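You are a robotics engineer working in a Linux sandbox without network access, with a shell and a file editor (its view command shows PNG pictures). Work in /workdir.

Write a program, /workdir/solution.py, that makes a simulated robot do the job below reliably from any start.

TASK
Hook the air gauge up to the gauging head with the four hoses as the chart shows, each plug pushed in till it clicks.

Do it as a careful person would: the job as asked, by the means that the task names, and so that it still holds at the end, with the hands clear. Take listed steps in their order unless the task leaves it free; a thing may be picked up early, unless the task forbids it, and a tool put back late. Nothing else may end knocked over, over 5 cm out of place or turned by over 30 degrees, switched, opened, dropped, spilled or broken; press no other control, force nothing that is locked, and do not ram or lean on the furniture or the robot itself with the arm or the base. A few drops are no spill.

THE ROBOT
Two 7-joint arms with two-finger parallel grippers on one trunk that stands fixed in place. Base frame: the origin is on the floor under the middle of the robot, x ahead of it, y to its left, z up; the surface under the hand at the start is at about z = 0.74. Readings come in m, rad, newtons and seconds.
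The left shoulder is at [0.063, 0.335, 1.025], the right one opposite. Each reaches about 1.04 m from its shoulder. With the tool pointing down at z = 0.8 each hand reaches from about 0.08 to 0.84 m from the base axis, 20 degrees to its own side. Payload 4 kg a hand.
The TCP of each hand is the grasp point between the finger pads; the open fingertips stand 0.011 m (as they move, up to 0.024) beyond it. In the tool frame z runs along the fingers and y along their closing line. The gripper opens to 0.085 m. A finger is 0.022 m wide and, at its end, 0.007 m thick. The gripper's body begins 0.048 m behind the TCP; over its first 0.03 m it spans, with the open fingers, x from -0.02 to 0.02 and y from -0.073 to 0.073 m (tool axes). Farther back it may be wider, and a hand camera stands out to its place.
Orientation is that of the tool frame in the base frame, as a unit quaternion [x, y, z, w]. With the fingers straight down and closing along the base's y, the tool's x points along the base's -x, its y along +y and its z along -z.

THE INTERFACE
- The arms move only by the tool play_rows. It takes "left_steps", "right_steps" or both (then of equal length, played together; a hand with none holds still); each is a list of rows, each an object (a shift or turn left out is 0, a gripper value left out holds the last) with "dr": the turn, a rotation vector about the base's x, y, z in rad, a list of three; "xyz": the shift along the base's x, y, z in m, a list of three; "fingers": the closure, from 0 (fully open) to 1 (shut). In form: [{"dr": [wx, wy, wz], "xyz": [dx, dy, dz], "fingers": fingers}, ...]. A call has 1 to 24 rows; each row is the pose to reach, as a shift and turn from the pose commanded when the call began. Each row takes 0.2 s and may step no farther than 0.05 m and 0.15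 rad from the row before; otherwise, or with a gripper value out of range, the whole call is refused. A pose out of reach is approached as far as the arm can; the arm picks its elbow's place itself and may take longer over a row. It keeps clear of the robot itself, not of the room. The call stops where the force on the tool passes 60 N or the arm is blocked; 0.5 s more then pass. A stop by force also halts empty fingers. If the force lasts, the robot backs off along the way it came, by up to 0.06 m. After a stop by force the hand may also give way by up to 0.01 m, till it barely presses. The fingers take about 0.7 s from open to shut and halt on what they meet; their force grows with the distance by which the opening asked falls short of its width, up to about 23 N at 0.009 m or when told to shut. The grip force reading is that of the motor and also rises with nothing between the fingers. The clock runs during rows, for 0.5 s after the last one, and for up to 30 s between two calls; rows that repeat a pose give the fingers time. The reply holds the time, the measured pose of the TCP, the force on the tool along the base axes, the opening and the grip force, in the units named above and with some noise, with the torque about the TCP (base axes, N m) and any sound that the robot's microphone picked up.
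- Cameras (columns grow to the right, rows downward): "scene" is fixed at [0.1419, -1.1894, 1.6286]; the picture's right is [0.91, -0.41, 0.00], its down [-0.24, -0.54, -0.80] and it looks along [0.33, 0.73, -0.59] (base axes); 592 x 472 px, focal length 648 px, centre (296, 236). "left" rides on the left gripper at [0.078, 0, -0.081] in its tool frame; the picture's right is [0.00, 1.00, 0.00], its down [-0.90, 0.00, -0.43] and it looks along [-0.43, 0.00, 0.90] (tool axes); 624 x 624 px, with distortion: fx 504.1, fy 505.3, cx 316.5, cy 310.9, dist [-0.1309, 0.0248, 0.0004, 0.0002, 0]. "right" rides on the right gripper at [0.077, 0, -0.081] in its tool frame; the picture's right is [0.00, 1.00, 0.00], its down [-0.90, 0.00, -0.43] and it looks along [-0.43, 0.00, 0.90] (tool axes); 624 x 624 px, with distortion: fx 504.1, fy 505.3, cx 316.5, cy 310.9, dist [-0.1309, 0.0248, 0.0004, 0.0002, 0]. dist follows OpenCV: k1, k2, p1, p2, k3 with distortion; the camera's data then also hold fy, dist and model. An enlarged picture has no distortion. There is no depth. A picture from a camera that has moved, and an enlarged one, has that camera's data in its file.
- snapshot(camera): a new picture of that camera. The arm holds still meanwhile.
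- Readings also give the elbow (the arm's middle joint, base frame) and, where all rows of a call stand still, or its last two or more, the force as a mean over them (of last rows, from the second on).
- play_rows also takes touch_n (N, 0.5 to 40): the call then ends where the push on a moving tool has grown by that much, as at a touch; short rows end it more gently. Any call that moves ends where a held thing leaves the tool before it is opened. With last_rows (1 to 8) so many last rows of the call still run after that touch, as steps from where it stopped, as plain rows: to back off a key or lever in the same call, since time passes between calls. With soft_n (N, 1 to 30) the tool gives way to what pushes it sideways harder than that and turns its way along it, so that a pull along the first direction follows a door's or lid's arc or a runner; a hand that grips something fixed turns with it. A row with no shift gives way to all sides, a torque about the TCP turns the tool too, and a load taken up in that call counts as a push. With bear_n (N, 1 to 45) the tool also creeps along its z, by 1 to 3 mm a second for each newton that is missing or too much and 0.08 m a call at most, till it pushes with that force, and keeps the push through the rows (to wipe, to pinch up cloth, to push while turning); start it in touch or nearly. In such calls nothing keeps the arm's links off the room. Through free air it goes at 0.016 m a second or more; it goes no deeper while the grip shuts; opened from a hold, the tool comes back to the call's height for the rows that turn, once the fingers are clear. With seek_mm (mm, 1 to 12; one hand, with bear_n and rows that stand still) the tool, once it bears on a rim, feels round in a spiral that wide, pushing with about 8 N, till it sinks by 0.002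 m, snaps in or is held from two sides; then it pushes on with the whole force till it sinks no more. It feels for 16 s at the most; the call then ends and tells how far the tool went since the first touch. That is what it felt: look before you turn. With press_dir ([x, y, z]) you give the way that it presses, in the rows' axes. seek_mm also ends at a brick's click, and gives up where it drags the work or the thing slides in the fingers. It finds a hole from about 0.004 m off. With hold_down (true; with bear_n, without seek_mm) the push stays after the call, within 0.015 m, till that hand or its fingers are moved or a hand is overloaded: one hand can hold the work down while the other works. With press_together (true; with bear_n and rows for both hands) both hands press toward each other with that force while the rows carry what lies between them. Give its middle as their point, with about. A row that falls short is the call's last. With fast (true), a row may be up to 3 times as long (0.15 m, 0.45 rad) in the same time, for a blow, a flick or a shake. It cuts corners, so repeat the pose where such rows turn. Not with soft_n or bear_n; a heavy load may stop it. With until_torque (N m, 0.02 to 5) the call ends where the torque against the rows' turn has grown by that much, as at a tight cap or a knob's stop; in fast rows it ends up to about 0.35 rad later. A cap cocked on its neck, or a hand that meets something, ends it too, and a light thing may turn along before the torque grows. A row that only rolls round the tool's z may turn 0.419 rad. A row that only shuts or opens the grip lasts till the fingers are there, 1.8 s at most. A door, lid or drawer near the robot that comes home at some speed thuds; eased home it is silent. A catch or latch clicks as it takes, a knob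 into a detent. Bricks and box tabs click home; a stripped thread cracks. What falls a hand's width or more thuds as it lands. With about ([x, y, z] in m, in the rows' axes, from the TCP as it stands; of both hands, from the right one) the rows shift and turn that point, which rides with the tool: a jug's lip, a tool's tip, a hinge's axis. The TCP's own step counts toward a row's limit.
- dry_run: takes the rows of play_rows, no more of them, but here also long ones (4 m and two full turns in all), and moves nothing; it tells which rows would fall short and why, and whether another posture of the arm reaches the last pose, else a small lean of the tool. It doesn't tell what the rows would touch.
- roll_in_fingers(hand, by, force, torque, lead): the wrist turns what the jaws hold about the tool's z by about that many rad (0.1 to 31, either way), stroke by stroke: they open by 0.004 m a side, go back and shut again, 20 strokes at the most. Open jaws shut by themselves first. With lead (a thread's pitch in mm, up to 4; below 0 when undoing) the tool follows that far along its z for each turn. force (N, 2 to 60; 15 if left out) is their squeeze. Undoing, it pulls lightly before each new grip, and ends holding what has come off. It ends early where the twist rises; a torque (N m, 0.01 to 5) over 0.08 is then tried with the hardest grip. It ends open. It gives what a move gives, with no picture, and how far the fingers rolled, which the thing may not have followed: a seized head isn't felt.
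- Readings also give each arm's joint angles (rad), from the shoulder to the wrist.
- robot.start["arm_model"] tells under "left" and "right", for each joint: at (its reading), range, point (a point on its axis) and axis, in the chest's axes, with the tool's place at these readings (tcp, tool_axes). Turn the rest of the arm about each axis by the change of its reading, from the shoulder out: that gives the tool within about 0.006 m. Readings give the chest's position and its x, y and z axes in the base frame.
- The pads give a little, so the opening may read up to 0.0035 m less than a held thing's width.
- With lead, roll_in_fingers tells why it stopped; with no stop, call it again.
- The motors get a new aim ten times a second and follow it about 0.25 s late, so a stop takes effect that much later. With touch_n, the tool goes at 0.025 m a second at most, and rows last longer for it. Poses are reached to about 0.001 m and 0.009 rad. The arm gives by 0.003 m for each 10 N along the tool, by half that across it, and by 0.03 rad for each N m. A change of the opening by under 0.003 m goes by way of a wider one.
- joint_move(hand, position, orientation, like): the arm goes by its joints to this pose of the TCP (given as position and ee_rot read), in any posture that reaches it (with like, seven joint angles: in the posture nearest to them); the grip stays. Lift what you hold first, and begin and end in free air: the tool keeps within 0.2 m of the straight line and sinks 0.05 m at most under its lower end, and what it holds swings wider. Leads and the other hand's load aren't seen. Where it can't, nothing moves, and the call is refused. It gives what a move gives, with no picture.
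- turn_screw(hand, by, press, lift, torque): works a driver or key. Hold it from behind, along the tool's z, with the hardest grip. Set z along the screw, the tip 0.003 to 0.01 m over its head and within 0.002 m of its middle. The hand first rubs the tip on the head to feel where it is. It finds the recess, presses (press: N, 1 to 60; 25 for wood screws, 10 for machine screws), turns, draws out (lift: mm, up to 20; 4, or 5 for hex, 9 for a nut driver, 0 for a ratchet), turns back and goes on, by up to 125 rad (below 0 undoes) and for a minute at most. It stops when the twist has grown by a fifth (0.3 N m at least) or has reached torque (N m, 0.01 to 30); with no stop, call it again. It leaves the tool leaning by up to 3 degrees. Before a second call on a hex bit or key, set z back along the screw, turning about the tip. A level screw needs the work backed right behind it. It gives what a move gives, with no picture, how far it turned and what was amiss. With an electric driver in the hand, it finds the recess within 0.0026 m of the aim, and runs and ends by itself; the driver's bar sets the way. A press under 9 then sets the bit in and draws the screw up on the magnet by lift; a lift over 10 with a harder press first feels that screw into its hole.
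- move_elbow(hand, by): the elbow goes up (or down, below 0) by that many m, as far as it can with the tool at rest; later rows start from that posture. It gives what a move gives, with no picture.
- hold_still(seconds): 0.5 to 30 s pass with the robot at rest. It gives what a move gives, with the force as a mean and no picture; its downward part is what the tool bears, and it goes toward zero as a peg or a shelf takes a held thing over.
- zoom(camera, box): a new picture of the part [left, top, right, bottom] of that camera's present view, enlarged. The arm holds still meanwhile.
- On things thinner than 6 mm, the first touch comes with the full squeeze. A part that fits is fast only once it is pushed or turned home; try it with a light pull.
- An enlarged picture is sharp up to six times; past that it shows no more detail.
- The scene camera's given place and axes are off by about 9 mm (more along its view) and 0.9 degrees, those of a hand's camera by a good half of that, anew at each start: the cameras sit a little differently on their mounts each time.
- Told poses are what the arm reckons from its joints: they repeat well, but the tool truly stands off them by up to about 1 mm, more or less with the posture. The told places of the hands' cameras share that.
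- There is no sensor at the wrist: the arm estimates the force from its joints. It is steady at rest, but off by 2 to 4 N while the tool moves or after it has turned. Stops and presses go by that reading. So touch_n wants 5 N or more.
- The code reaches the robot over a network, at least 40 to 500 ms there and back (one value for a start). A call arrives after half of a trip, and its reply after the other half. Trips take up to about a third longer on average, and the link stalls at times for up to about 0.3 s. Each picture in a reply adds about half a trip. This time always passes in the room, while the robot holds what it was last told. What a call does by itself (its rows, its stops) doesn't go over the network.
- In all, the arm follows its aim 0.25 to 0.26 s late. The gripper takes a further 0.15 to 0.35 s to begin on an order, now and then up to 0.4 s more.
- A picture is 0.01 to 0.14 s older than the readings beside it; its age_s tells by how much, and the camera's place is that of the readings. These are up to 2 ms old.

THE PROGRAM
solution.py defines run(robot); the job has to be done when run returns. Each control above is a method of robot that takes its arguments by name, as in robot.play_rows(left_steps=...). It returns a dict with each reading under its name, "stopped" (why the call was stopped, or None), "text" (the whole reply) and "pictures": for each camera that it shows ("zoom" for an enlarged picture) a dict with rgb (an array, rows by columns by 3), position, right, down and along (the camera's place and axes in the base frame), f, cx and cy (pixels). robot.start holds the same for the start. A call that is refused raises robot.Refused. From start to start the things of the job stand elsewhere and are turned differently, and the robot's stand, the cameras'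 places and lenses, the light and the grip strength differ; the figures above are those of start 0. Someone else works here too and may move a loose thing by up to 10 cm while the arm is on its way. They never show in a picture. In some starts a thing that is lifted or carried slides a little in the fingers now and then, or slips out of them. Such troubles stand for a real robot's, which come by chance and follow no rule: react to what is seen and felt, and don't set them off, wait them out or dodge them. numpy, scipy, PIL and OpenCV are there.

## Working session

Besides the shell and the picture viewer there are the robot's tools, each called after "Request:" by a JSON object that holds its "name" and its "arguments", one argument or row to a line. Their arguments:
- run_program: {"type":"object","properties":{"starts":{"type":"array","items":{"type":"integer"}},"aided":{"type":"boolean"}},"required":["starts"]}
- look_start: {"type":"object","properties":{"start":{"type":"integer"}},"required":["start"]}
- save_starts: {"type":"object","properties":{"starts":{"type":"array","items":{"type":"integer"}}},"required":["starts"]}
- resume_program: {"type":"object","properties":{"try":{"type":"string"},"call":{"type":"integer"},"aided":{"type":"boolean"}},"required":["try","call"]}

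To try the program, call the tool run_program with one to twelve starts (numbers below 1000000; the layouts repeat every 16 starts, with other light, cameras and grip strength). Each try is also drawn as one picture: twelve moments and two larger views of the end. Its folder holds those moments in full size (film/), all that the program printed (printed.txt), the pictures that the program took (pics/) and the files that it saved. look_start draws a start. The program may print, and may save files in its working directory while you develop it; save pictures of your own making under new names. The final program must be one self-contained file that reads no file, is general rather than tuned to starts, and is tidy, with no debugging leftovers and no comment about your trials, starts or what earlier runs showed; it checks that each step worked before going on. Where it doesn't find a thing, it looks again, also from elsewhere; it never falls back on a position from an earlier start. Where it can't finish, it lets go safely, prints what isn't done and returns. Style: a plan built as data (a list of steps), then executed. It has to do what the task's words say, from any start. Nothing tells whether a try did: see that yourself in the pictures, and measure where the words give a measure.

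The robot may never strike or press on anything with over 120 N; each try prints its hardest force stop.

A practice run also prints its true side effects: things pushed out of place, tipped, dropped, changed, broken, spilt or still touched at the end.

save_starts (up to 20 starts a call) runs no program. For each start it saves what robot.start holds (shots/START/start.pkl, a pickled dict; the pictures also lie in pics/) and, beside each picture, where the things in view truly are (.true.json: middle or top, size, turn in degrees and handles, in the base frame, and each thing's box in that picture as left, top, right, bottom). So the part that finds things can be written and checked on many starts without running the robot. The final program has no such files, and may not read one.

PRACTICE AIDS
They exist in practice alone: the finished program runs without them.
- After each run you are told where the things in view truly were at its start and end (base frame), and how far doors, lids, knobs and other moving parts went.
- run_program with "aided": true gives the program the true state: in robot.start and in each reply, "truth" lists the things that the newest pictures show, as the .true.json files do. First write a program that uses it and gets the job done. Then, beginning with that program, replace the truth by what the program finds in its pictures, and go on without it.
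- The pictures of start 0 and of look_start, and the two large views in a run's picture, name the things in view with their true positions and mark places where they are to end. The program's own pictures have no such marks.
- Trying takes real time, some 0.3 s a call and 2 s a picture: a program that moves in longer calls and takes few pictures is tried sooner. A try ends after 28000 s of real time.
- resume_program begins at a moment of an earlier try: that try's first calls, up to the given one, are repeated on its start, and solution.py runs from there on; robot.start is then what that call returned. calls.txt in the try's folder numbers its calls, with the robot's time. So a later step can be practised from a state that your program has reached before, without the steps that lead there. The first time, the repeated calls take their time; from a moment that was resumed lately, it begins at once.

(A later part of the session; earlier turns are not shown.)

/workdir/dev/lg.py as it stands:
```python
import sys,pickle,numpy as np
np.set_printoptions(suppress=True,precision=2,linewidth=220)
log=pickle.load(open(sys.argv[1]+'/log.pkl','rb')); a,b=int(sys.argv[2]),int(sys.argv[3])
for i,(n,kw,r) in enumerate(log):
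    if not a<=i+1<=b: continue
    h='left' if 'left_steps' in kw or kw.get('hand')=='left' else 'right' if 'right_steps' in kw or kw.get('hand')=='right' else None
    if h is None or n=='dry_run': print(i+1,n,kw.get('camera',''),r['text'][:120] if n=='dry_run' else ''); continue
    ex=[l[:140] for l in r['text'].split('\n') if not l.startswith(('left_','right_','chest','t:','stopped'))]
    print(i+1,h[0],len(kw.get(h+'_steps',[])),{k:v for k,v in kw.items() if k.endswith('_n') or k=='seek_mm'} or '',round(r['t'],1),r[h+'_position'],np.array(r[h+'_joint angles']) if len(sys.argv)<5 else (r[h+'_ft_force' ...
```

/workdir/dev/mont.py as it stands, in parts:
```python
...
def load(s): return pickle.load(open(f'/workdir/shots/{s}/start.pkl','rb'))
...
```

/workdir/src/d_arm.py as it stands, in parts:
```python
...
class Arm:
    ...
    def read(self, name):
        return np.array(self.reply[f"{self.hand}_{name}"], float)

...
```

```bash
cd /workdir; grep -n -A14 "^\[285" runs/009_start0/notes.txt | cut -c1-200; python dev/lg.py runs/009_start0 286 299 f; ls runs/009_start0/pics | tail -30 | tr '\n' ' '; cat dev/show.py
```

```text
85:[285 474] grip 0.0009619494430251896 0.014 23.0
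86:[285 474] take left held
87-[289 480] held [-4.388   0.1053 21.3046] 0.8 0.86 [ 0.0118  0.2577 -0.2756] 0.0
88-[291 484] enter 0.006 [-5.4  1.   3.1] False
89-[292 485] push 0.0032 [-19.    3.8   5.2] None
90-[293 487] push 0.0005 [-21.    3.9   5.9] None
91-[294 489] push -0.0026 [-22.1   4.8   6.4] None
92-[295 491] push -0.0057 [-20.7   4.5   6.8] None
93-[298 495] held [ 5.4013  0.1708 20.8178] 4.2 0.82 [ 0.0114  0.2487 -0.3098] None
94-[307 513] find left (0.6, 0.44, 0.0) [(([0.6339, 0.3182, 0.7474]), (0.48), (0.98)), (([0.5755, 0.3927, 0.7482]), (0.71), (0.98))]
95-[311 517] hover [0.633  0.318  0.7484] 0.48 1.0
96-[316 527] grip 0.0007619494430252116 0.014 22.5
97-[316 527] take left held
98-[320 532] held [-3.8458 -0.0603 20.3643] 0.8 0.85 [0.0092 0.2022 0.0855] 0.0
99-[322 537] enter 0.0064 [-4.5  0.5  1.8] False
100-[323 539] push -0.0002 [-13.2   1.9   3.2] snap
286 l 6  476.3 [0.5342, 0.2569, 0.8699] ([0.2, 0.2, 0.0], [-0.17, 0.09, 0.08], 0.014)  ["left joints allow a turn about the tool's z of: [4.363, -2.618]"]
287 l 6  478.1 [0.4691, 0.0956, 0.8702] ([-0.9, 0.9, -1.5], [-0.22, -0.1, -0.08], 0.014)  ["left joints allow a turn about the tool's z of: [4.712, -2.443]"]
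288 l 4  479.6 [0.4689, 0.0973, 0.7986] ([-0.3, -0.6, -0.4], [-0.05, 0.01, 0.11], 0.014)  ["left joints allow a turn about the tool's z of: [4.712, -2.443]"]
289 zoom left 
290 l 4  481.7 [0.4931, 0.0961, 0.7988] ([-0.6, 0.1, -1.2], [-0.14, -0.04, -0.01], 0.014)  ["left joints allow a turn about the tool's z of: [4.712, -2.443]"]
291 l 6 {'touch_n': 12} 483.5 [0.5025, 0.0954, 0.7994] ([-5.4, 1.0, 3.1], [-0.09, 0.03, 0.06], 0.014)  ["left joints allow a turn about the tool's z of: [4.712, -2.443]"]
292 l 6 {'touch_n': 30} 485.4 [0.5057, 0.0953, 0.7982] ([-19.0, 3.8, 5.2], [0.18, 0.28, 0.04], 0.014)  ["left joints allow a turn about the tool's z of: [4.538, -2.443]"]
293 l 6 {'touch_n': 30} 487.2 [0.5085, 0.0951, 0.7986] ([-21.0, 3.9, 5.9], [0.12, 0.39, 0.06], 0.014)  ["left joints allow a turn about the tool's z of: [4.538, -1.571]"]
294 l 6 {'touch_n': 30} 489.0 [0.5116, 0.0949, 0.7987] ([-22.1, 4.8, 6.4], [0.06, 0.45, 0.07], 0.014)  ["left joints allow a turn about the tool's z of: [4.538, -1.571]"]
295 l 6 {'touch_n': 30} 490.9 [0.5146, 0.0948, 0.7991] ([-20.7, 4.5, 6.8], [0.01, 0.36, 0.12], 0.014)  ["left joints allow a turn about the tool's z of: [4.538, -1.571]"]
296 l 8  493.1 [0.4937, 0.0955, 0.7991] ([0.3, 0.6, 0.6], [0.02, 0.05, -0.03], 0.014)  ["left joints allow a turn about the tool's z of: [4.712, -2.443]"]
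297 l 5  494.8 [0.4675, 0.0978, 0.7988] ([0.3, 0.6, -0.1], [0.16, -0.03, -0.02], 0.014)  ["left joints allow a turn about the tool's z of: [4.712, -1.396]"]
298 zoom left 
299 l 6  497.2 [0.47, 0.2173, 0.8703] ([-0.7, -0.7, 0.3], [0.15, -0.24, 0.12], 0.014)  ["left joints allow a turn about the tool's z of: [4.538, -2.618]"]
315_left.json 315_left.png 320_left.json 320_left.png 330_zoom.json 330_zoom.png 339_zoom.json 339_zoom.png 349_left.json 349_left.png 353_left.json 353_left.png 363_zoom.json 363_zoom.png 370_left.json 370_left.png 373_left.json 373_left.png 375_left.json 375_left.png 381_left.json 381_left.png 390_zoom.json 390_zoom.png 398_left.json 398_left.png 400_left.json 400_left.png 408_right.json 408_right.png import sys,cv2,numpy as np,glob
# usage: show.py out cols size files...
out=sys.argv[1]; cols=int(sys.argv[2]); size=int(sys.argv[3]); fs=sys.argv[4:]
ims=[]
for f in fs:
    im=cv2.imread(f); s=size/max(im.shape[:2]); im=cv2.resize(im,None,fx=s,fy=s,interpolation=cv2.INTER_AREA if s<1 else cv2.INTER_CUBIC)
    c=np.zeros((size,size,3),np.uint8); c[:im.shape[0],:im.shape[1]]=im[:size,:size]
    cv2.putText(c,f.split('/')[-1][:-4],(3,14),0,0.5,(0,255,255),1); ims.append(c)
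while len(ims)%cols: ims.append(np.zeros_like(ims[0]))
cv2.imwrite(out,np.vstack([np.hstack(ims[i:i+cols]) for i in range(0,len(ims),cols)]))
```

View /workdir/runs/009_start0/film.png

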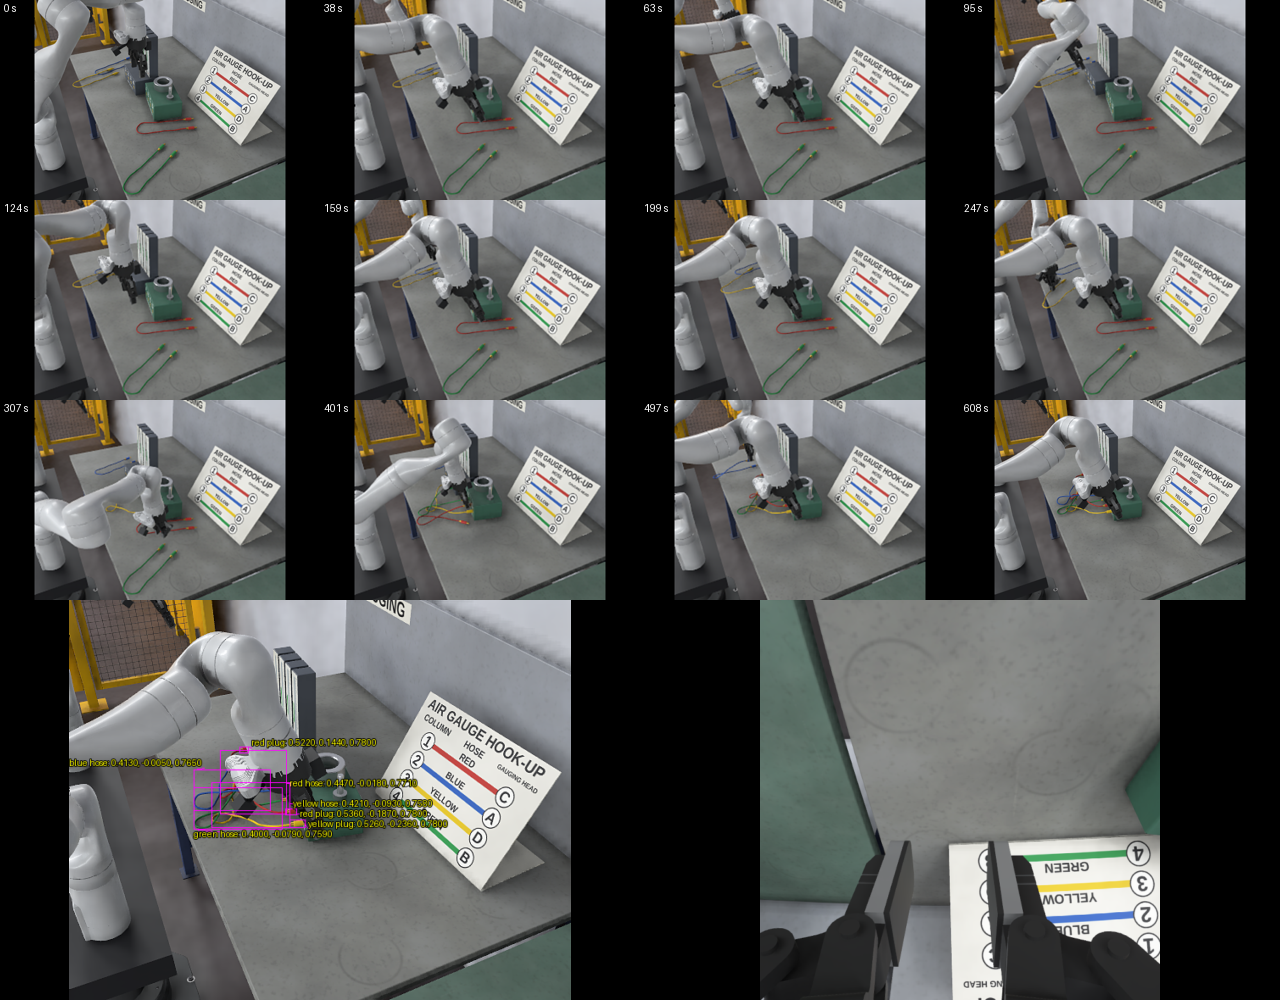

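```bash
cd /workdir; python dev/show.py /tmp/a.png 3 520 runs/009_start0/pics/{330_zoom,339_zoom,363_zoom}.png; python - <<'E'
import pickle
L=pickle.load(open('runs/009_start0/log.pkl','rb'))
for i in (290,291,292):
    print(i+1, L[i][0], L[i][1].keys()); print(L[i][2]['text'][:900])
print(L[291][2].keys())
for t in L[297][2].get('truth',[]): print(t)
E
```

```text
291 play_rows dict_keys(['left_steps', 'touch_n'])
t: 483.5
left_position: [0.5025, 0.0954, 0.7994]
left_ee_rot: [0.023, 0.992, -0.001, 0.123]
left_ft_force: [-5.4, 1.0, 3.1]
left_wrist_torque: [-0.09, 0.03, 0.06]
left_opening: 0.014
left_grip_force: 23.0
left_joint angles: [-0.099, 1.023, -1.138, 1.861, -1.761, -1.051, -1.606]
left_elbow: [0.4131, 0.374, 1.2491]
right_position: [0.4195, -0.5496, 1.0497]
right_ee_rot: [-0.001, 0.985, 0.0, 0.174]
right_ft_force: [-1.3, 0.9, 0.3]
right_wrist_torque: [-0.23, -0.19, -0.16]
right_opening: 0.0281
right_grip_force: 0.0
right_joint angles: [-1.693, 0.815, -1.866, 1.791, -2.285, -1.288, -0.248]
right_elbow: [0.0101, -0.628, 1.3181]
left joints allow a turn about the tool's z of: [4.712, -2.443]
chest position: [-0.0003, 0.0, 1.0247]
chest axes: [[1.0, 0.0, 0.0002], [0.0, 1.0, 0.0], [-0.0002, 0.0, 1.0]]
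292 play_rows dict_keys(['left_steps', 'touch_n'])
t: 485.4
left_position: [0.5057, 0.0953, 0.7982]
left_ee_rot: [0.025, 0.993, 0.001, 0.113]
left_ft_force: [-19.0, 3.8, 5.2]
left_wrist_torque: [0.18, 0.28, 0.04]
left_opening: 0.014
left_grip_force: 22.9
left_joint angles: [-0.103, 1.044, -1.152, 1.829, -1.78, -1.075, -1.566]
left_elbow: [0.4181, 0.376, 1.242]
right_position: [0.4192, -0.5496, 1.0499]
right_ee_rot: [-0.001, 0.985, 0.0, 0.174]
right_ft_force: [-1.4, -0.1, 0.6]
right_wrist_torque: [-0.13, -0.2, -0.08]
right_opening: 0.0281
right_grip_force: 0.2
right_joint angles: [-1.693, 0.815, -1.866, 1.791, -2.285, -1.288, -0.248]
right_elbow: [0.0101, -0.628, 1.3181]
left joints allow a turn about the tool's z of: [4.538, -2.443]
chest position: [-0.0006, 0.0001, 1.0247]
chest axes: [[1.0, 0.0, 0.0005], [0.0, 1.0, -0.0001], [-0.0005, 0.0001, 1.0]]
293 play_rows dict_keys(['left_steps', 'touch_n'])
t: 487.2
left_position: [0.5085, 0.0951, 0.7986]
left_ee_rot: [0.025, 0.993, 0.001, 0.111]
left_ft_force: [-21.0, 3.9, 5.9]
left_wrist_torque: [0.12, 0.39, 0.06]
left_opening: 0.014
left_grip_force: 22.3
left_joint angles: [-0.103, 1.045, -1.152, 1.819, -1.787, -1.077, -1.552]
left_elbow: [0.418, 0.377, 1.2411]
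right_position: [0.4192, -0.5496, 1.0499]
right_ee_rot: [-0.001, 0.985, 0.0, 0.174]
right_ft_force: [-1.5, -0.6, 0.8]
right_wrist_torque: [-0.07, -0.23, -0.03]
right_opening: 0.0281
right_grip_force: 0.1
right_joint angles: [-1.693, 0.815, -1.866, 1.791, -2.285, -1.288, -0.248]
right_elbow: [0.0101, -0.628, 1.3181]
left joints allow a turn about the tool's z of: [4.538, -1.571]
chest position: [-0.0006, 0.0001, 1.0247]
chest axes: [[1.0, 0.0, 0.0006], [0.0, 1.0, -0.0001], [-0.0006, 0.0001, 1.0]]
dict_keys(['stopped', 'text', 't', 'left_position', 'left_ee_rot', 'left_ft_force', 'left_wrist_torque', 'left_opening', 'left_grip_force', 'left_joint angles', 'left_elbow', 'right_position', 'right_ee_rot', 'right_ft_force', 'right_wrist_torque', 'right_opening', 'right_grip_force', 'right_joint angles', 'right_elbow', "left joints allow a turn about the tool's z of", 'chest position', 'chest axes', 'truth', 'pictures'])
{'name': 'red hose', 'centre': [0.447, -0.018, 0.772], 'corners': [[0.47, 0.139, 0.774], [0.486, -0.17, 0.779], [0.513, -0.182, 0.779], [0.498, 0.145, 0.78]], 'top_z': 0.78}
{'name': 'red plug', 'centre': [0.522, 0.144, 0.779], 'size': [0.014, 0.014, 0.051], 'yaw': -92.0, 'tilt': 92, 'foot_top_z': [0.772, 0.787]}
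{'name': 'red plug', 'centre': [0.536, -0.187, 0.78], 'size': [0.014, 0.014, 0.051], 'yaw': -102.0, 'tilt': 91, 'foot_top_z': [0.773, 0.787]}
{'name': 'blue hose', 'centre': [0.376, 0.222, 0.749], 'corners': [[0.287, 0.208, 0.743], [0.446, 0.099, 0.776], [0.522, 0.326, 0.747], [0.31, 0.276, 0.743]], 'top_z': 0.776}
{'name': 'blue plug', 'centre': [0.543, 0.337, 0.747], 'size': [0.014, 0.014, 0.051], 'yaw': -62.0, 'tilt': 90, 'foot_top_z': [0.74, 0.754]}
{'name': 'blue plug', 'centre': [0.469, 0.098, 0.777], 'size': [0.014, 0.014, 0.051], 'yaw': -93.0, 'tilt': 93, 'foot_top_z': [0.768, 0.785]}
{'name': 'yellow hose', 'centre': [0.421, -0.093, 0.759], 'corners': [[0.351, -0.082, 0.743], [0.462, -0.21, 0.772], [0.503, -0.231, 0.779], [0.494, 0.045, 0.78]], 'top_z': 0.78}
{'name': 'yellow plug', 'centre': [0.526, -0.236, 0.779], 'size': [0.014, 0.014, 0.051], 'yaw': -102.0, 'tilt': 92, 'foot_top_z': [0.771, 0.788]}
{'name': 'yellow plug', 'centre': [0.517, 0.044, 0.78], 'size': [0.014, 0.014, 0.051], 'yaw': -92.0, 'tilt': 90, 'foot_top_z': [0.773, 0.787]}
{'name': 'green hose', 'centre': [0.4, -0.079, 0.759], 'corners': [[0.307, -0.109, 0.744], [0.522, -0.134, 0.78], [0.492, -0.005, 0.78], [0.309, -0.075, 0.743]], 'top_z': 0.78}
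{'name': 'green plug', 'centre': [0.545, -0.138, 0.78], 'size': [0.014, 0.014, 0.051], 'yaw': -101.0, 'tilt': 90, 'foot_top_z': [0.773, 0.787]}
{'name': 'green plug', 'centre': [0.515, -0.006, 0.78], 'size': [0.014, 0.014, 0.051], 'yaw': -92.0, 'tilt': 90, 'foot_top_z': [0.772, 0.787]}
{'name': 'air gauge', 'centre': [0.601, 0.065, 0.9], 'size': [0.21, 0.14, 0.32], 'yaw': -93.0, 'tilt': 0, 'foot_top_z': [0.74, 1.06]}
{'name': 'gauging head', 'centre': [0.622, -0.178, 0.816], 'size': [0.21, 0.14, 0.153], 'yaw': -101.0, 'tilt': 0, 'foot_top_z': [0.74, 0.893]}
```

View /tmp/a.png

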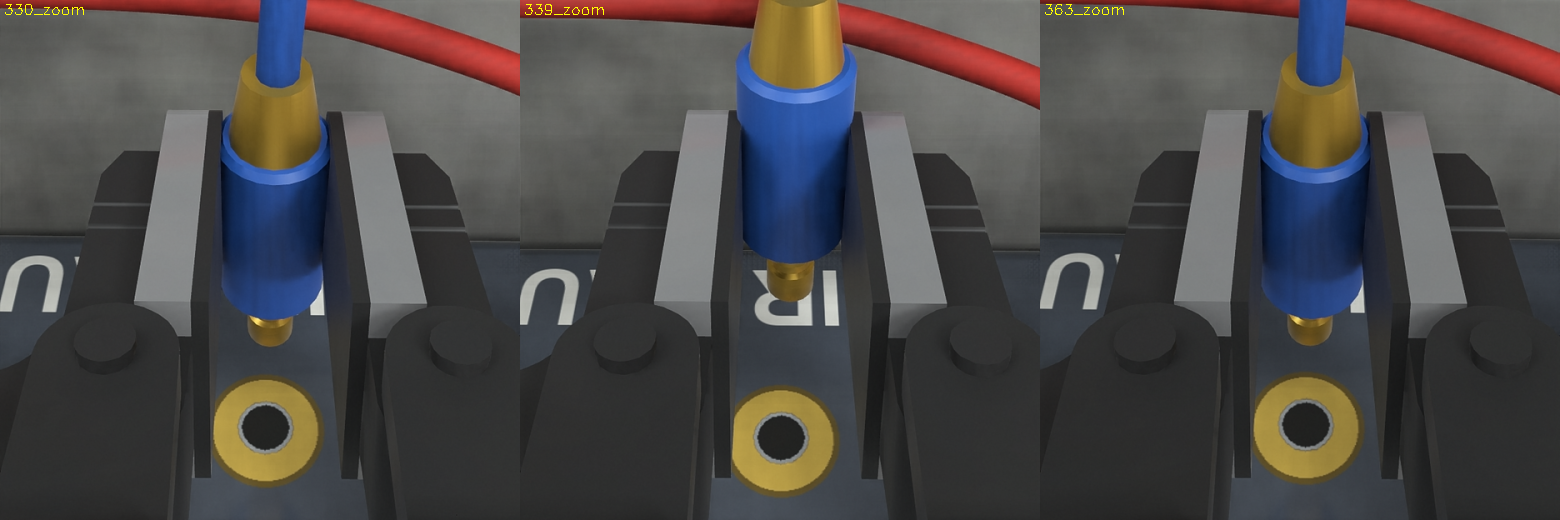

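```bash
cd /workdir; ls runs; python - <<'E'
import pickle,glob,numpy as np
for f in sorted(glob.glob('runs/*/log.pkl')):
    try: L=pickle.load(open(f,'rb'))
    except Exception as e: print(f,e); continue
    g=[]
    for e in L:
        r=e[2] if len(e)>2 else None
        if not isinstance(r,dict): continue
        for h in ('left','right'):
            if h+'_opening' in r and 0.012<r[h+'_opening']<0.015: g.append(r[h+'_grip_force'])
    print(f, len(L), np.round(np.median(g),1) if g else None)
E
```

```text
002_start0
003_start0
004_start0
005_start1
005_start11
005_start13
005_start2
005_start3
005_start5
005_start6
005_start8
006_start1
007_start1
008_start4
008_start7
009_start0
009_start7
runs/002_start0/log.pkl 14 None
runs/003_start0/log.pkl 11 None
runs/004_start0/log.pkl 6 None
runs/005_start1/log.pkl 19 None
runs/005_start11/log.pkl 19 None
runs/005_start13/log.pkl 19 None
runs/005_start2/log.pkl 19 None
runs/005_start3/log.pkl 19 None
runs/005_start5/log.pkl 19 None
runs/005_start6/log.pkl 19 None
runs/005_start8/log.pkl 19 None
runs/008_start4/log.pkl 180 29.7
runs/008_start7/log.pkl 166 27.7
runs/009_start0/log.pkl 365 22.8
runs/009_start7/log.pkl 305 27.8
```

Request:
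{"name": "run_program", "arguments": {
  "starts": [17,18,19,20,21,22,24,25,26,27,28,29],
  "aided": true
}}

```text
start 17: the program ran to its end; ended at 602 s after 315 calls; force stops 0; side effects: none; picture: runs/010_start17/film.png
truly, at the start (base frame, m): red hose middle [0.311, -0.173, 0.743]; red plug middle [0.456, -0.208, 0.747], turned -116.0 degrees; red plug middle [0.428, -0.266, 0.747], turned -116.0 degrees; blue hose middle [0.508, 0.345, 0.743]; blue plug middle [0.656, 0.362, 0.747], turned -96.0 degrees; blue plug middle [0.65, 0.298, 0.747], turned -96.0 degrees; yellow hose middle [0.348, 0.251, 0.743]; yellow plug middle [0.496, 0.271, 0.747], turned -94.0 degrees; yellow plug middle [0.491, 0.208, 0.747], turned -94.0 degrees; green hose middle [0.404, -0.435, 0.743]; green plug middle [0.549, -0.396, 0.747], turned -88.0 degrees; green plug middle [0.551, -0.46, 0.747], turned -88.0 degrees; air gauge middle [0.558, 0.07, 0.9], turned -85.0 degrees; gauging head middle [0.58, -0.174, 0.816], turned -88.0 degrees
truly, at the end (base frame, m): red hose middle [0.39, -0.042, 0.77]; red plug middle [0.469, 0.137, 0.78], turned -84.0 degrees; blue hose middle [0.358, -0.025, 0.768]; blue plug middle [0.495, -0.103, 0.78], turned -88.0 degrees; blue plug middle [0.473, 0.088, 0.78], turned -85.0 degrees; yellow hose middle [0.401, -0.116, 0.766]; yellow plug middle [0.478, 0.038, 0.78], turned -84.0 degrees; green hose middle [0.359, -0.096, 0.762]; green plug middle [0.482, -0.012, 0.78], turned -85.0 degrees
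[]

start 18: the program ran to its end; ended at 577 s after 340 calls; force stops 0; side effects: none; picture: runs/010_start18/film.png
truly, at the start (base frame, m): red hose middle [0.415, -0.262, 0.743]; red plug middle [0.533, -0.171, 0.747], turned -65.0 degrees; red plug middle [0.56, -0.229, 0.747], turned -65.0 degrees; blue hose middle [0.387, 0.407, 0.743]; blue plug middle [0.523, 0.469, 0.747], turned -78.0 degrees; blue plug middle [0.537, 0.406, 0.747], turned -77.0 degrees; yellow hose middle [0.603, 0.386, 0.743]; yellow plug middle [0.748, 0.352, 0.747], turned -115.0 degrees; yellow plug middle [0.721, 0.294, 0.747], turned -115.0 degrees; green hose middle [0.426, -0.409, 0.743]; green plug middle [0.575, -0.392, 0.747], turned -96.0 degrees; green plug middle [0.568, -0.456, 0.747], turned -96.0 degrees; air gauge middle [0.732, 0.106, 0.9], turned -87.0 degrees; gauging head middle [0.697, -0.13, 0.816], turned -91.0 degrees
truly, at the end (base frame, m): red hose middle [0.536, 0.012, 0.769]; red plug middle [0.614, -0.153, 0.78], turned -92.0 degrees; red plug middle [0.647, 0.177, 0.78], turned -87.0 degrees; blue hose middle [0.499, 0.023, 0.777]; blue plug middle [0.616, -0.053, 0.78], turned -91.0 degrees; blue plug middle [0.649, 0.127, 0.78], turned -87.0 degrees; yellow hose middle [0.516, -0.039, 0.777]; yellow plug middle [0.613, -0.203, 0.78], turned -92.0 degrees; yellow plug middle [0.651, 0.077, 0.78], turned -87.0 degrees; green hose middle [0.505, -0.02, 0.76]; green plug middle [0.615, -0.103, 0.78], turned -92.0 degrees; green plug middle [0.653, 0.027, 0.78], turned -87.0 degrees
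[]

start 19: the program ran to its end; ended at 534 s after 281 calls; force stops 0; side effects: none; picture: runs/010_start19/film.png
truly, at the start (base frame, m): red hose middle [0.588, -0.286, 0.743]; red plug middle [0.733, -0.322, 0.747], turned -116.0 degrees; red plug middle [0.705, -0.379, 0.747], turned -116.0 degrees; blue hose middle [0.616, 0.469, 0.743]; blue plug middle [0.763, 0.44, 0.747], turned -114.0 degrees; blue plug middle [0.737, 0.381, 0.747], turned -114.0 degrees; yellow hose middle [0.495, 0.283, 0.743]; yellow plug middle [0.636, 0.331, 0.747], turned -84.0 degrees; yellow plug middle [0.644, 0.268, 0.747], turned -84.0 degrees; green hose middle [0.459, -0.422, 0.743]; green plug middle [0.605, -0.385, 0.747], turned -88.0 degrees; green plug middle [0.606, -0.449, 0.747], turned -88.0 degrees; gauging head middle [0.663, -0.122, 0.816], turned -97.0 degrees
truly, at the end (base frame, m): red hose middle [0.494, 0.047, 0.772]; red plug middle [0.578, -0.136, 0.78], turned -98.0 degrees; red plug middle [0.612, 0.211, 0.78], turned -98.0 degrees; blue hose middle [0.471, 0.07, 0.771]; blue plug middle [0.591, -0.037, 0.78], turned -98.0 degrees; blue plug middle [0.604, 0.161, 0.779], turned -99.0 degrees; yellow hose middle [0.5, -0.029, 0.761]; yellow plug middle [0.596, 0.111, 0.78], turned -97.0 degrees; yellow plug middle [0.572, -0.186, 0.78], turned -98.0 degrees; green hose middle [0.459, 0.01, 0.757]; green plug middle [0.585, -0.086, 0.78], turned -98.0 degrees; green plug middle [0.589, 0.062, 0.78], turned -99.0 degrees
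[]

start 20: the program ran to its end; ended at 476 s after 291 calls; force stops 0; side effects: none; picture: runs/010_start20/film.png
truly, at the start (base frame, m): red hose middle [0.322, -0.166, 0.742]; red plug middle [0.469, -0.191, 0.747], turned -112.0 degrees; red plug middle [0.445, -0.251, 0.747], turned -112.0 degrees; blue hose middle [0.573, 0.38, 0.743]; blue plug middle [0.717, 0.421, 0.747], turned -86.0 degrees; blue plug middle [0.721, 0.357, 0.747], turned -86.0 degrees; yellow hose middle [0.357, 0.325, 0.743]; yellow plug middle [0.498, 0.275, 0.747], turned -122.0 degrees; yellow plug middle [0.464, 0.22, 0.747], turned -122.0 degrees; green hose middle [0.368, -0.299, 0.743]; green plug middle [0.517, -0.303, 0.747], turned -104.0 degrees; green plug middle [0.502, -0.365, 0.747], turned -104.0 degrees; gauging head middle [0.626, -0.122, 0.816], turned -97.0 degrees; air gauge middle [0.66, 0.126, 0.9], turned -97.0 degrees
truly, at the end (base frame, m): red hose middle [0.472, 0.047, 0.77]; red plug middle [0.541, -0.136, 0.78], turned -98.0 degrees; red plug middle [0.587, 0.21, 0.78], turned -95.0 degrees; blue hose middle [0.443, 0.073, 0.767]; blue plug middle [0.554, -0.037, 0.78], turned -97.0 degrees; blue plug middle [0.581, 0.16, 0.78], turned -97.0 degrees; yellow hose middle [0.445, -0.012, 0.768]; yellow plug middle [0.535, -0.185, 0.78], turned -99.0 degrees; yellow plug middle [0.575, 0.111, 0.78], turned -97.0 degrees; green hose middle [0.424, -0.003, 0.771]; green plug middle [0.548, -0.087, 0.78], turned -97.0 degrees; green plug middle [0.569, 0.061, 0.78], turned -96.0 degrees
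[]

start 21: the program ran to its end; ended at 651 s after 399 calls; force stops 0; side effects: none; picture: runs/010_start21/film.png
truly, at the start (base frame, m): red hose middle [0.352, -0.324, 0.743]; red plug middle [0.462, -0.223, 0.747], turned -60.0 degrees; red plug middle [0.492, -0.275, 0.747], turned -60.0 degrees; blue hose middle [0.459, 0.396, 0.745]; blue plug middle [0.598, 0.451, 0.747], turned -85.0 degrees; blue plug middle [0.607, 0.389, 0.747], turned -81.0 degrees; yellow hose middle [0.363, 0.38, 0.744]; yellow plug middle [0.511, 0.385, 0.747], turned -96.0 degrees; yellow plug middle [0.504, 0.334, 0.747], turned -99.0 degrees; green hose middle [0.41, -0.327, 0.748]; green plug middle [0.548, -0.336, 0.748], turned 93.0 degrees; green plug middle [0.546, -0.387, 0.747], turned 63.0 degrees; air gauge middle [0.598, 0.173, 0.9], turned -87.0 degrees; gauging head middle [0.571, -0.07, 0.816], turned -94.0 degrees
truly, at the end (base frame, m): red hose middle [0.396, 0.073, 0.768]; red plug middle [0.487, -0.089, 0.78], turned -94.0 degrees; red plug middle [0.512, 0.243, 0.78], turned -85.0 degrees; blue hose middle [0.378, 0.12, 0.772]; blue plug middle [0.493, 0.011, 0.78], turned -94.0 degrees; blue plug middle [0.515, 0.194, 0.78], turned -87.0 degrees; yellow hose middle [0.38, 0.021, 0.776]; yellow plug middle [0.484, -0.139, 0.78], turned -95.0 degrees; yellow plug middle [0.517, 0.144, 0.78], turned -87.0 degrees; green hose middle [0.372, 0.069, 0.763]; green plug middle [0.49, -0.039, 0.78], turned 86.0 degrees; green plug middle [0.52, 0.094, 0.78], turned 93.0 degrees; shell box middle [0.43, -0.875, 0.754], turned -86.0 degrees
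[]

start 22: the program ran to its end; ended at 564 s after 304 calls; force stops 0; side effects: none; picture: runs/010_start22/film.png
truly, at the start (base frame, m): red hose middle [0.536, -0.233, 0.745]; red plug middle [0.663, -0.198, 0.747], turned -66.0 degrees; red plug middle [0.689, -0.256, 0.747], turned -66.0 degrees; blue hose middle [0.488, 0.516, 0.743]; blue plug middle [0.632, 0.559, 0.747], turned -86.0 degrees; blue plug middle [0.637, 0.495, 0.747], turned -86.0 degrees; yellow hose middle [0.508, 0.358, 0.743]; yellow plug middle [0.637, 0.434, 0.747], turned -72.0 degrees; yellow plug middle [0.657, 0.374, 0.747], turned -72.0 degrees; green hose middle [0.342, -0.226, 0.743]; green plug middle [0.49, -0.201, 0.747], turned -93.0 degrees; green plug middle [0.487, -0.265, 0.747], turned -93.0 degrees; air gauge middle [0.575, 0.208, 0.9], turned -86.0 degrees; gauging head middle [0.653, -0.025, 0.816], turned -88.0 degrees
truly, at the end (base frame, m): red hose middle [0.44, 0.097, 0.771]; red plug middle [0.571, -0.053, 0.78], turned -89.0 degrees; red plug middle [0.487, 0.277, 0.78], turned -85.0 degrees; blue hose middle [0.411, 0.104, 0.778]; blue plug middle [0.568, 0.047, 0.78], turned -88.0 degrees; blue plug middle [0.491, 0.227, 0.78], turned -85.0 degrees; yellow hose middle [0.45, 0.024, 0.761]; yellow plug middle [0.495, 0.177, 0.78], turned -84.0 degrees; yellow plug middle [0.572, -0.102, 0.78], turned -89.0 degrees; green hose middle [0.412, 0.025, 0.763]; green plug middle [0.57, -0.003, 0.78], turned -88.0 degrees; green plug middle [0.499, 0.127, 0.78], turned -85.0 degrees; shell box middle [0.48, -0.825, 0.754], turned -86.0 degrees; air gauge middle [0.575, 0.208, 0.9], turned -86.0 degrees
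[]

start 24: the program ran to its end; ended at 766 s after 413 calls; force stops 0; side effects: none; picture: runs/010_start24/film.png
truly, at the start (base frame, m): red hose middle [0.359, -0.271, 0.743]; red plug middle [0.496, -0.212, 0.747], turned -77.0 degrees; red plug middle [0.509, -0.276, 0.747], turned -81.0 degrees; blue hose middle [0.326, 0.517, 0.743]; blue plug middle [0.475, 0.502, 0.747], turned -108.0 degrees; blue plug middle [0.455, 0.441, 0.747], turned -108.0 degrees; yellow hose middle [0.324, 0.293, 0.743]; yellow plug middle [0.467, 0.336, 0.747], turned -86.0 degrees; yellow plug middle [0.472, 0.272, 0.747], turned -86.0 degrees; green hose middle [0.506, -0.335, 0.744]; green plug middle [0.649, -0.373, 0.747], turned -114.0 degrees; green plug middle [0.631, -0.413, 0.747], turned -114.0 degrees; air gauge middle [0.606, 0.17, 0.9], turned -84.0 degrees; gauging head middle [0.596, -0.072, 0.816], turned -85.0 degrees
truly, at the end (base frame, m): red hose middle [0.37, -0.065, 0.753]; red plug middle [0.498, -0.093, 0.747], turned -100.0 degrees; blue hose middle [0.392, 0.092, 0.759]; blue plug middle [0.508, -0.004, 0.78], turned -86.0 degrees; blue plug middle [0.521, 0.186, 0.78], turned -84.0 degrees; yellow hose middle [0.425, -0.012, 0.761]; yellow plug middle [0.526, 0.136, 0.78], turned -84.0 degrees; green hose middle [0.402, -0.02, 0.765]; green plug middle [0.531, 0.087, 0.78], turned -84.0 degrees
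['red hose into port 1 of the gauge: the plug could not be taken']

start 25: the program ran to its end; ended at 486 s after 292 calls; force stops 0; side effects: none; picture: runs/010_start25/film.png
truly, at the start (base frame, m): red hose middle [0.304, -0.187, 0.743]; red plug middle [0.43, -0.106, 0.747], turned -70.0 degrees; red plug middle [0.452, -0.166, 0.747], turned -70.0 degrees; blue hose middle [0.496, 0.414, 0.743]; blue plug middle [0.613, 0.507, 0.747], turned -64.0 degrees; blue plug middle [0.642, 0.449, 0.747], turned -64.0 degrees; yellow hose middle [0.316, 0.32, 0.744]; yellow plug middle [0.45, 0.384, 0.747], turned -77.0 degrees; yellow plug middle [0.466, 0.322, 0.747], turned -77.0 degrees; green hose middle [0.48, -0.258, 0.743]; green plug middle [0.629, -0.274, 0.747], turned -109.0 degrees; green plug middle [0.609, -0.335, 0.747], turned -109.0 degrees; air gauge middle [0.628, 0.169, 0.9], turned -90.0 degrees; gauging head middle [0.589, -0.065, 0.816], turned -94.0 degrees
truly, at the end (base frame, m): red hose middle [0.431, 0.081, 0.768]; red plug middle [0.545, 0.243, 0.78], turned -88.0 degrees; blue hose middle [0.401, 0.113, 0.772]; blue plug middle [0.512, 0.016, 0.78], turned -94.0 degrees; blue plug middle [0.545, 0.194, 0.78], turned -90.0 degrees; yellow hose middle [0.409, 0.029, 0.769]; yellow plug middle [0.545, 0.144, 0.78], turned -90.0 degrees; green hose middle [0.392, 0.03, 0.785]; green plug middle [0.545, 0.094, 0.78], turned -90.0 degrees
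[]

start 26: the program ran to its end; ended at 547 s after 345 calls; force stops 0; side effects: none; picture: runs/010_start26/film.png
truly, at the start (base frame, m): red hose middle [0.306, -0.311, 0.743]; red plug middle [0.439, -0.243, 0.747], turned -75.0 degrees; red plug middle [0.455, -0.304, 0.747], turned -75.0 degrees; blue hose middle [0.444, 0.345, 0.743]; blue plug middle [0.578, 0.406, 0.747], turned -74.0 degrees; blue plug middle [0.596, 0.344, 0.747], turned -74.0 degrees; yellow hose middle [0.294, 0.177, 0.743]; yellow plug middle [0.405, 0.277, 0.747], turned -60.0 degrees; yellow plug middle [0.437, 0.221, 0.747], turned -60.0 degrees; green hose middle [0.441, -0.554, 0.743]; green plug middle [0.566, -0.472, 0.747], turned -69.0 degrees; green plug middle [0.589, -0.531, 0.747], turned -69.0 degrees; air gauge middle [0.577, 0.08, 0.9], turned -82.0 degrees; gauging head middle [0.588, -0.171, 0.816], turned -92.0 degrees
truly, at the end (base frame, m): red hose middle [0.399, -0.035, 0.767]; red plug middle [0.485, 0.143, 0.78], turned -81.0 degrees; blue hose middle [0.376, -0.013, 0.769]; blue plug middle [0.509, -0.093, 0.78], turned -93.0 degrees; blue plug middle [0.492, 0.093, 0.78], turned -82.0 degrees; yellow hose middle [0.387, -0.09, 0.769]; yellow plug middle [0.498, 0.044, 0.78], turned -82.0 degrees; green hose middle [0.373, -0.092, 0.787]; green plug middle [0.505, -0.006, 0.78], turned -82.0 degrees
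[]

start 27: the program ran to its end; ended at 880 s after 525 calls; force stops 0; side effects: none; picture: runs/010_start27/film.png
truly, at the start (base frame, m): red hose middle [0.377, -0.18, 0.743]; red plug middle [0.526, -0.197, 0.747], turned -109.0 degrees; red plug middle [0.505, -0.258, 0.747], turned -109.0 degrees; blue hose middle [0.598, 0.428, 0.743]; blue plug middle [0.745, 0.402, 0.747], turned -112.0 degrees; blue plug middle [0.721, 0.342, 0.747], turned -112.0 degrees; yellow hose middle [0.502, 0.178, 0.743]; yellow plug middle [0.613, 0.279, 0.747], turned -60.0 degrees; yellow plug middle [0.645, 0.224, 0.747], turned -60.0 degrees; green hose middle [0.568, -0.407, 0.743]; green plug middle [0.718, -0.408, 0.747], turned -103.0 degrees; green plug middle [0.704, -0.471, 0.747], turned -103.0 degrees; gauging head middle [0.671, -0.167, 0.816], turned -89.0 degrees; air gauge middle [0.651, 0.062, 0.9], turned -92.0 degrees
truly, at the end (base frame, m): red hose middle [0.482, -0.029, 0.77]; red plug middle [0.589, -0.193, 0.78], turned -90.0 degrees; red plug middle [0.572, 0.14, 0.78], turned -92.0 degrees; blue hose middle [0.452, -0.014, 0.768]; blue plug middle [0.588, -0.093, 0.78], turned -89.0 degrees; blue plug middle [0.57, 0.09, 0.78], turned -92.0 degrees; yellow hose middle [0.353, 0.253, 0.741]; yellow plug middle [0.498, 0.247, 0.747], turned -86.0 degrees; green hose middle [0.446, -0.089, 0.762]; green plug middle [0.589, -0.143, 0.78], turned -90.0 degrees; green plug middle [0.566, -0.01, 0.78], turned -92.0 degrees
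['yellow hose into port 3 of the gauge: no loose plug of that colour was found', 'yellow hose into port D of the head: no loose plug of that colour was found']

start 28: the program ran to its end; ended at 526 s after 312 calls; force stops 0; side effects: none; picture: runs/010_start28/film.png
truly, at the start (base frame, m): red hose middle [0.309, -0.249, 0.742]; red plug middle [0.453, -0.208, 0.747], turned -87.0 degrees; red plug middle [0.456, -0.272, 0.747], turned -87.0 degrees; blue hose middle [0.534, 0.369, 0.743]; blue plug middle [0.683, 0.386, 0.747], turned -96.0 degrees; blue plug middle [0.677, 0.323, 0.747], turned -96.0 degrees; yellow hose middle [0.442, 0.292, 0.743]; yellow plug middle [0.591, 0.313, 0.747], turned -94.0 degrees; yellow plug middle [0.586, 0.249, 0.747], turned -94.0 degrees; green hose middle [0.525, -0.511, 0.743]; green plug middle [0.647, -0.424, 0.747], turned -67.0 degrees; green plug middle [0.672, -0.483, 0.747], turned -67.0 degrees; gauging head middle [0.675, -0.168, 0.816], turned -89.0 degrees
truly, at the end (base frame, m): red hose middle [0.504, -0.022, 0.769]; red plug middle [0.593, -0.194, 0.78], turned -90.0 degrees; red plug middle [0.604, 0.153, 0.78], turned -89.0 degrees; blue hose middle [0.473, 0.004, 0.767]; blue plug middle [0.592, -0.094, 0.78], turned -90.0 degrees; blue plug middle [0.604, 0.104, 0.78], turned -90.0 degrees; yellow hose middle [0.487, -0.083, 0.768]; yellow plug middle [0.594, -0.244, 0.78], turned -90.0 degrees; yellow plug middle [0.604, 0.054, 0.78], turned -90.0 degrees; green hose middle [0.465, -0.073, 0.769]; green plug middle [0.593, -0.144, 0.78], turned -89.0 degrees; green plug middle [0.604, 0.003, 0.78], turned -89.0 degrees
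[]

start 29: the program ran to its end; ended at 499 s after 314 calls; force stops 0; side effects: none; picture: runs/010_start29/film.png
truly, at the start (base frame, m): red hose middle [0.531, -0.315, 0.743]; red plug middle [0.67, -0.259, 0.747], turned -81.0 degrees; red plug middle [0.679, -0.323, 0.747], turned -75.0 degrees; blue hose middle [0.542, 0.378, 0.747]; blue plug middle [0.665, 0.461, 0.747], turned -70.0 degrees; blue plug middle [0.687, 0.401, 0.747], turned -69.0 degrees; yellow hose middle [0.466, 0.382, 0.743]; yellow plug middle [0.616, 0.385, 0.747], turned -101.0 degrees; yellow plug middle [0.603, 0.321, 0.747], turned -101.0 degrees; green hose middle [0.478, -0.407, 0.744]; green plug middle [0.585, -0.303, 0.747], turned -61.0 degrees; green plug middle [0.627, -0.369, 0.747], turned -64.0 degrees; gauging head middle [0.595, -0.117, 0.816], turned -89.0 degrees; air gauge middle [0.618, 0.118, 0.9], turned -86.0 degrees
truly, at the end (base frame, m): red hose middle [0.441, 0.02, 0.775]; red plug middle [0.53, 0.186, 0.78], turned -85.0 degrees; red plug middle [0.513, -0.144, 0.78], turned -90.0 degrees; blue hose middle [0.406, 0.049, 0.759]; blue plug middle [0.511, -0.044, 0.78], turned -89.0 degrees; blue plug middle [0.534, 0.136, 0.78], turned -85.0 degrees; yellow hose middle [0.409, -0.047, 0.773]; yellow plug middle [0.514, -0.194, 0.78], turned -89.0 degrees; yellow plug middle [0.538, 0.086, 0.78], turned -85.0 degrees; green hose middle [0.398, -0.021, 0.756]; green plug middle [0.512, -0.094, 0.78], turned -89.0 degrees; green plug middle [0.542, 0.037, 0.78], turned -85.0 degrees
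[]
```

```bash
cd /workdir; cat > dev/dig.py <<'E'
import sys,re,glob,numpy as np
# digest of notes: only the unusual
for d in sys.argv[1:]:
    L=open(d+'/notes.txt').read().split('\n')
    grips=[float(l.split()[-1]) for l in L if re.match(r'\[\d+ \d+\] grip [-\d]',l)]
    ev=[]
    for l in L:
        m=re.match(r'\[(\d+) (\d+)\] (.*)',l)
        if not m: continue
        n,b=m.group(1),m.group(3)
        if b.startswith('push') and 'snap' not in b: ev.append(n+':nosnap')
        elif b.startswith('!'): ev.append(n+':'+b[:70])
        elif b.startswith('tug'): ev.append(n+':tug'+('(none)' if b.endswith('None') else ''))
        elif b.startswith('grip failed'): ev.append(n+':gripfail')
        elif b.startswith('take') and 'held' not in b: ev.append(n+':'+b[5:])
        elif b.startswith('chart None'): ev.append(n+':chart?')
        elif b.startswith('inspect') and (b.endswith('None') or float(re.findall(r'\(\((-?[\d.e-]+)\)',b)[-1])>0.0017): ev.append(n+':insp '+b[12:].replace("colour=","").replace("box=","").replace("index=",""))
        elif b.startswith('enter') and b.endswith('True'): ev.append(n+':enterstop')
        elif b.startswith('EV'): ev.append(n+':'+b[3:])
    print(d[5:], 'grip %.1f'%np.median(grips) if grips else '', '; '.join(ev))
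E
python dev/dig.py runs/010_*
```

```text
010_start17 grip 39.5 163:tug
010_start18 grip 36.8 216:left blocked; 219:tug; 235:tug
010_start19 grip 21.9 244:nosnap
010_start20 grip 36.0 
010_start21 grip 42.7 134:right blocked; 145:left blocked; 155:tug; 270:left blocked; 273:tug; 292:left blocked; 295:tug; 350:enterstop
010_start22 grip 41.9 84:!STOP stopped in row 1 (left hand): the held thing left the tool; the ; 84:!heard thud
010_start24 grip 23.8 201:right blocked; 205:left blocked; 209:tug; 223:right blocked; 234:left blocked; 244:tug; 261:right blocked; 271:left blocked; 281:tug; 299:right blocked; 311:left blocked; 321:tug; 337:right gone; 342:right gone; 401:insp ('red', 'gauge', 0) None
010_start25 grip 26.8 
010_start26 grip 34.9 164:left blocked; 176:right blocked; 186:tug
010_start27 grip 41.8 54:chart?; 142:tug; 223:left gone; 356:left gone; 514:insp ('yellow', 'gauge', 2) None; 523:insp ('yellow', 'head', 3) None
010_start28 grip 41.8 160:left blocked; 163:tug
010_start29 grip 41.8 109:right blocked; 113:tug
```

```bash
cd /workdir; awk -F'[][ ]' '$2>=180 && $2<=345' runs/010_start24/notes.txt | cut -c1-230 | grep -v -e relax -e enter; ls runs/010_start24/pics | grep png | sed -n 40,80p | tr '\n' ' '
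```

```text
[180 332] hover [ 0.493  -0.2123  0.748 ] 0.23 0.97
[185 343] grip 0.0014619494430252455 0.0139 24.0
[185 343] take right held
[188 347] held [-3.9582  0.3199 21.4376] 1.0 0.84 [-0.0178  0.2153  0.0724] 0.0
[191 354] push -0.0007 [-12.8  -2.9   5.1] snap
[195 358] inspect Link(colour='red', box='head', index=2) ((0.0003), (0.88))
[195 358] STEP red hose into port 1 of the gauge
[197 362] find right (0.38, 0.12, 0.0) [(([ 0.5087, -0.2836,  0.7469]), (-0.01), (0.95))]
[201 367] hover [ 0.5083 -0.2831  0.7476] 0.0 0.97
[201 367] take right blocked
[205 375] take left blocked
[209 380] tug 28 [10, 11, 12, 13, 14, 15, 16, 17, 18, 26] ((2.5199999999999996), ([ 0.3813, -0.2693,  0.7635]), ([ 0.3113, -0.148 ,  0.7755]), (0.0), (10, (1.0), (1.0)))
[215 396] grip 0.0020000000000000018 0.0043 24.1
[220 405] find right (0.38, 0.12, 0.0) [(([ 0.4305, -0.1952,  0.7469]), (-0.35), (0.95))]
[223 409] hover [ 0.4305 -0.1951  0.7476] -0.34 0.97
[223 409] take right blocked
[234 430] hover [ 0.4318 -0.195   0.7481] -0.35 0.97
[234 430] take left blocked
[244 449] tug 28 [9, 10, 11, 12, 13, 14, 15, 16, 17, 24, 25, 26] ((2.51), ([ 0.3211, -0.1509,  0.7635]), ([ 0.3227, -0.0997,  0.7755]), (-0.7), (9, (1.0), (1.0)))
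[250 464] grip 0.0017000000000000348 0.0043 24.3
[257 477] find right (0.38, 0.12, 0.0) [(([ 0.4051, -0.1824,  0.7465]), (-0.62), (0.96))]
[261 483] hover [ 0.4047 -0.182   0.7476] -0.63 0.97
[261 483] take right blocked
[271 501] hover [ 0.4066 -0.1821  0.7475] -0.63 0.97
[271 501] take left blocked
[281 521] tug 28 [9, 10, 11, 12, 13, 14, 15, 16, 17, 18, 19, 20, 21, 23, 24, 25, 26] ((2.7199999999999998), ([ 0.3188, -0.1023,  0.7635]), ([ 0.3188, -0.0523,  0.7755]), (0.0), (9, (1.0), (1.0)))
[289 540] grip 0.0020000000000000018 0.0043 23.7
[295 550] find right (0.38, 0.12, 0.0) [(([ 0.3962, -0.1419,  0.7465]), (-0.66), (0.95))]
[299 556] hover [ 0.3962 -0.1419  0.7476] -0.67 0.98
[299 556] take right blocked
[311 578] hover [ 0.3977 -0.1416  0.7477] -0.67 0.97
[311 578] take left blocked
[321 596] tug 28 [9, 10, 11, 12, 13, 14, 15, 16, 17, 18, 19, 20, 21, 24, 25, 26] ((2.047644956803371), ([ 0.3089, -0.0626,  0.7635]), ([ 0.3328, -0.021 ,  0.7755]), (0.7), (9, (0.9214008855198341), (0.8081220356417685)))
[329 615] grip 0.0017000000000000348 0.0043 23.7
[334 624] find right (0.38, 0.12, 0.0) [(([ 0.4504, -0.1217,  0.7469]), (-0.24), (0.72))]
[337 628] take right gone
[339 631] find right (0.38, 0.12, 0.0) [(([ 0.4505, -0.1216,  0.7469]), (-0.23), (0.74))]
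[342 636] take right gone
[342 636] STEP green hose into port B of the head
[345 641] find right (0.6, 0.44, 0.0) []
175_left.png 178_left.png 183_left.png 193_zoom.png 200_left.png 209_right.png 215_right.png 224_zoom.png 231_right.png 233_right.png 238_right.png 246_right.png 258_right.png 262_right.png 274_left.png 284_right.png 298_right.png 303_right.png 313_left.png 324_right.png 339_right.png 343_right.png 356_left.png 366_right.png 380_right.png 383_right.png 385_right.png 389_right.png 392_right.png 395_right.png 400_right.png 410_zoom.png 417_right.png 420_right.png 426_right.png 436_zoom.png 443_right.png 450_left.png 459_right.png 
```

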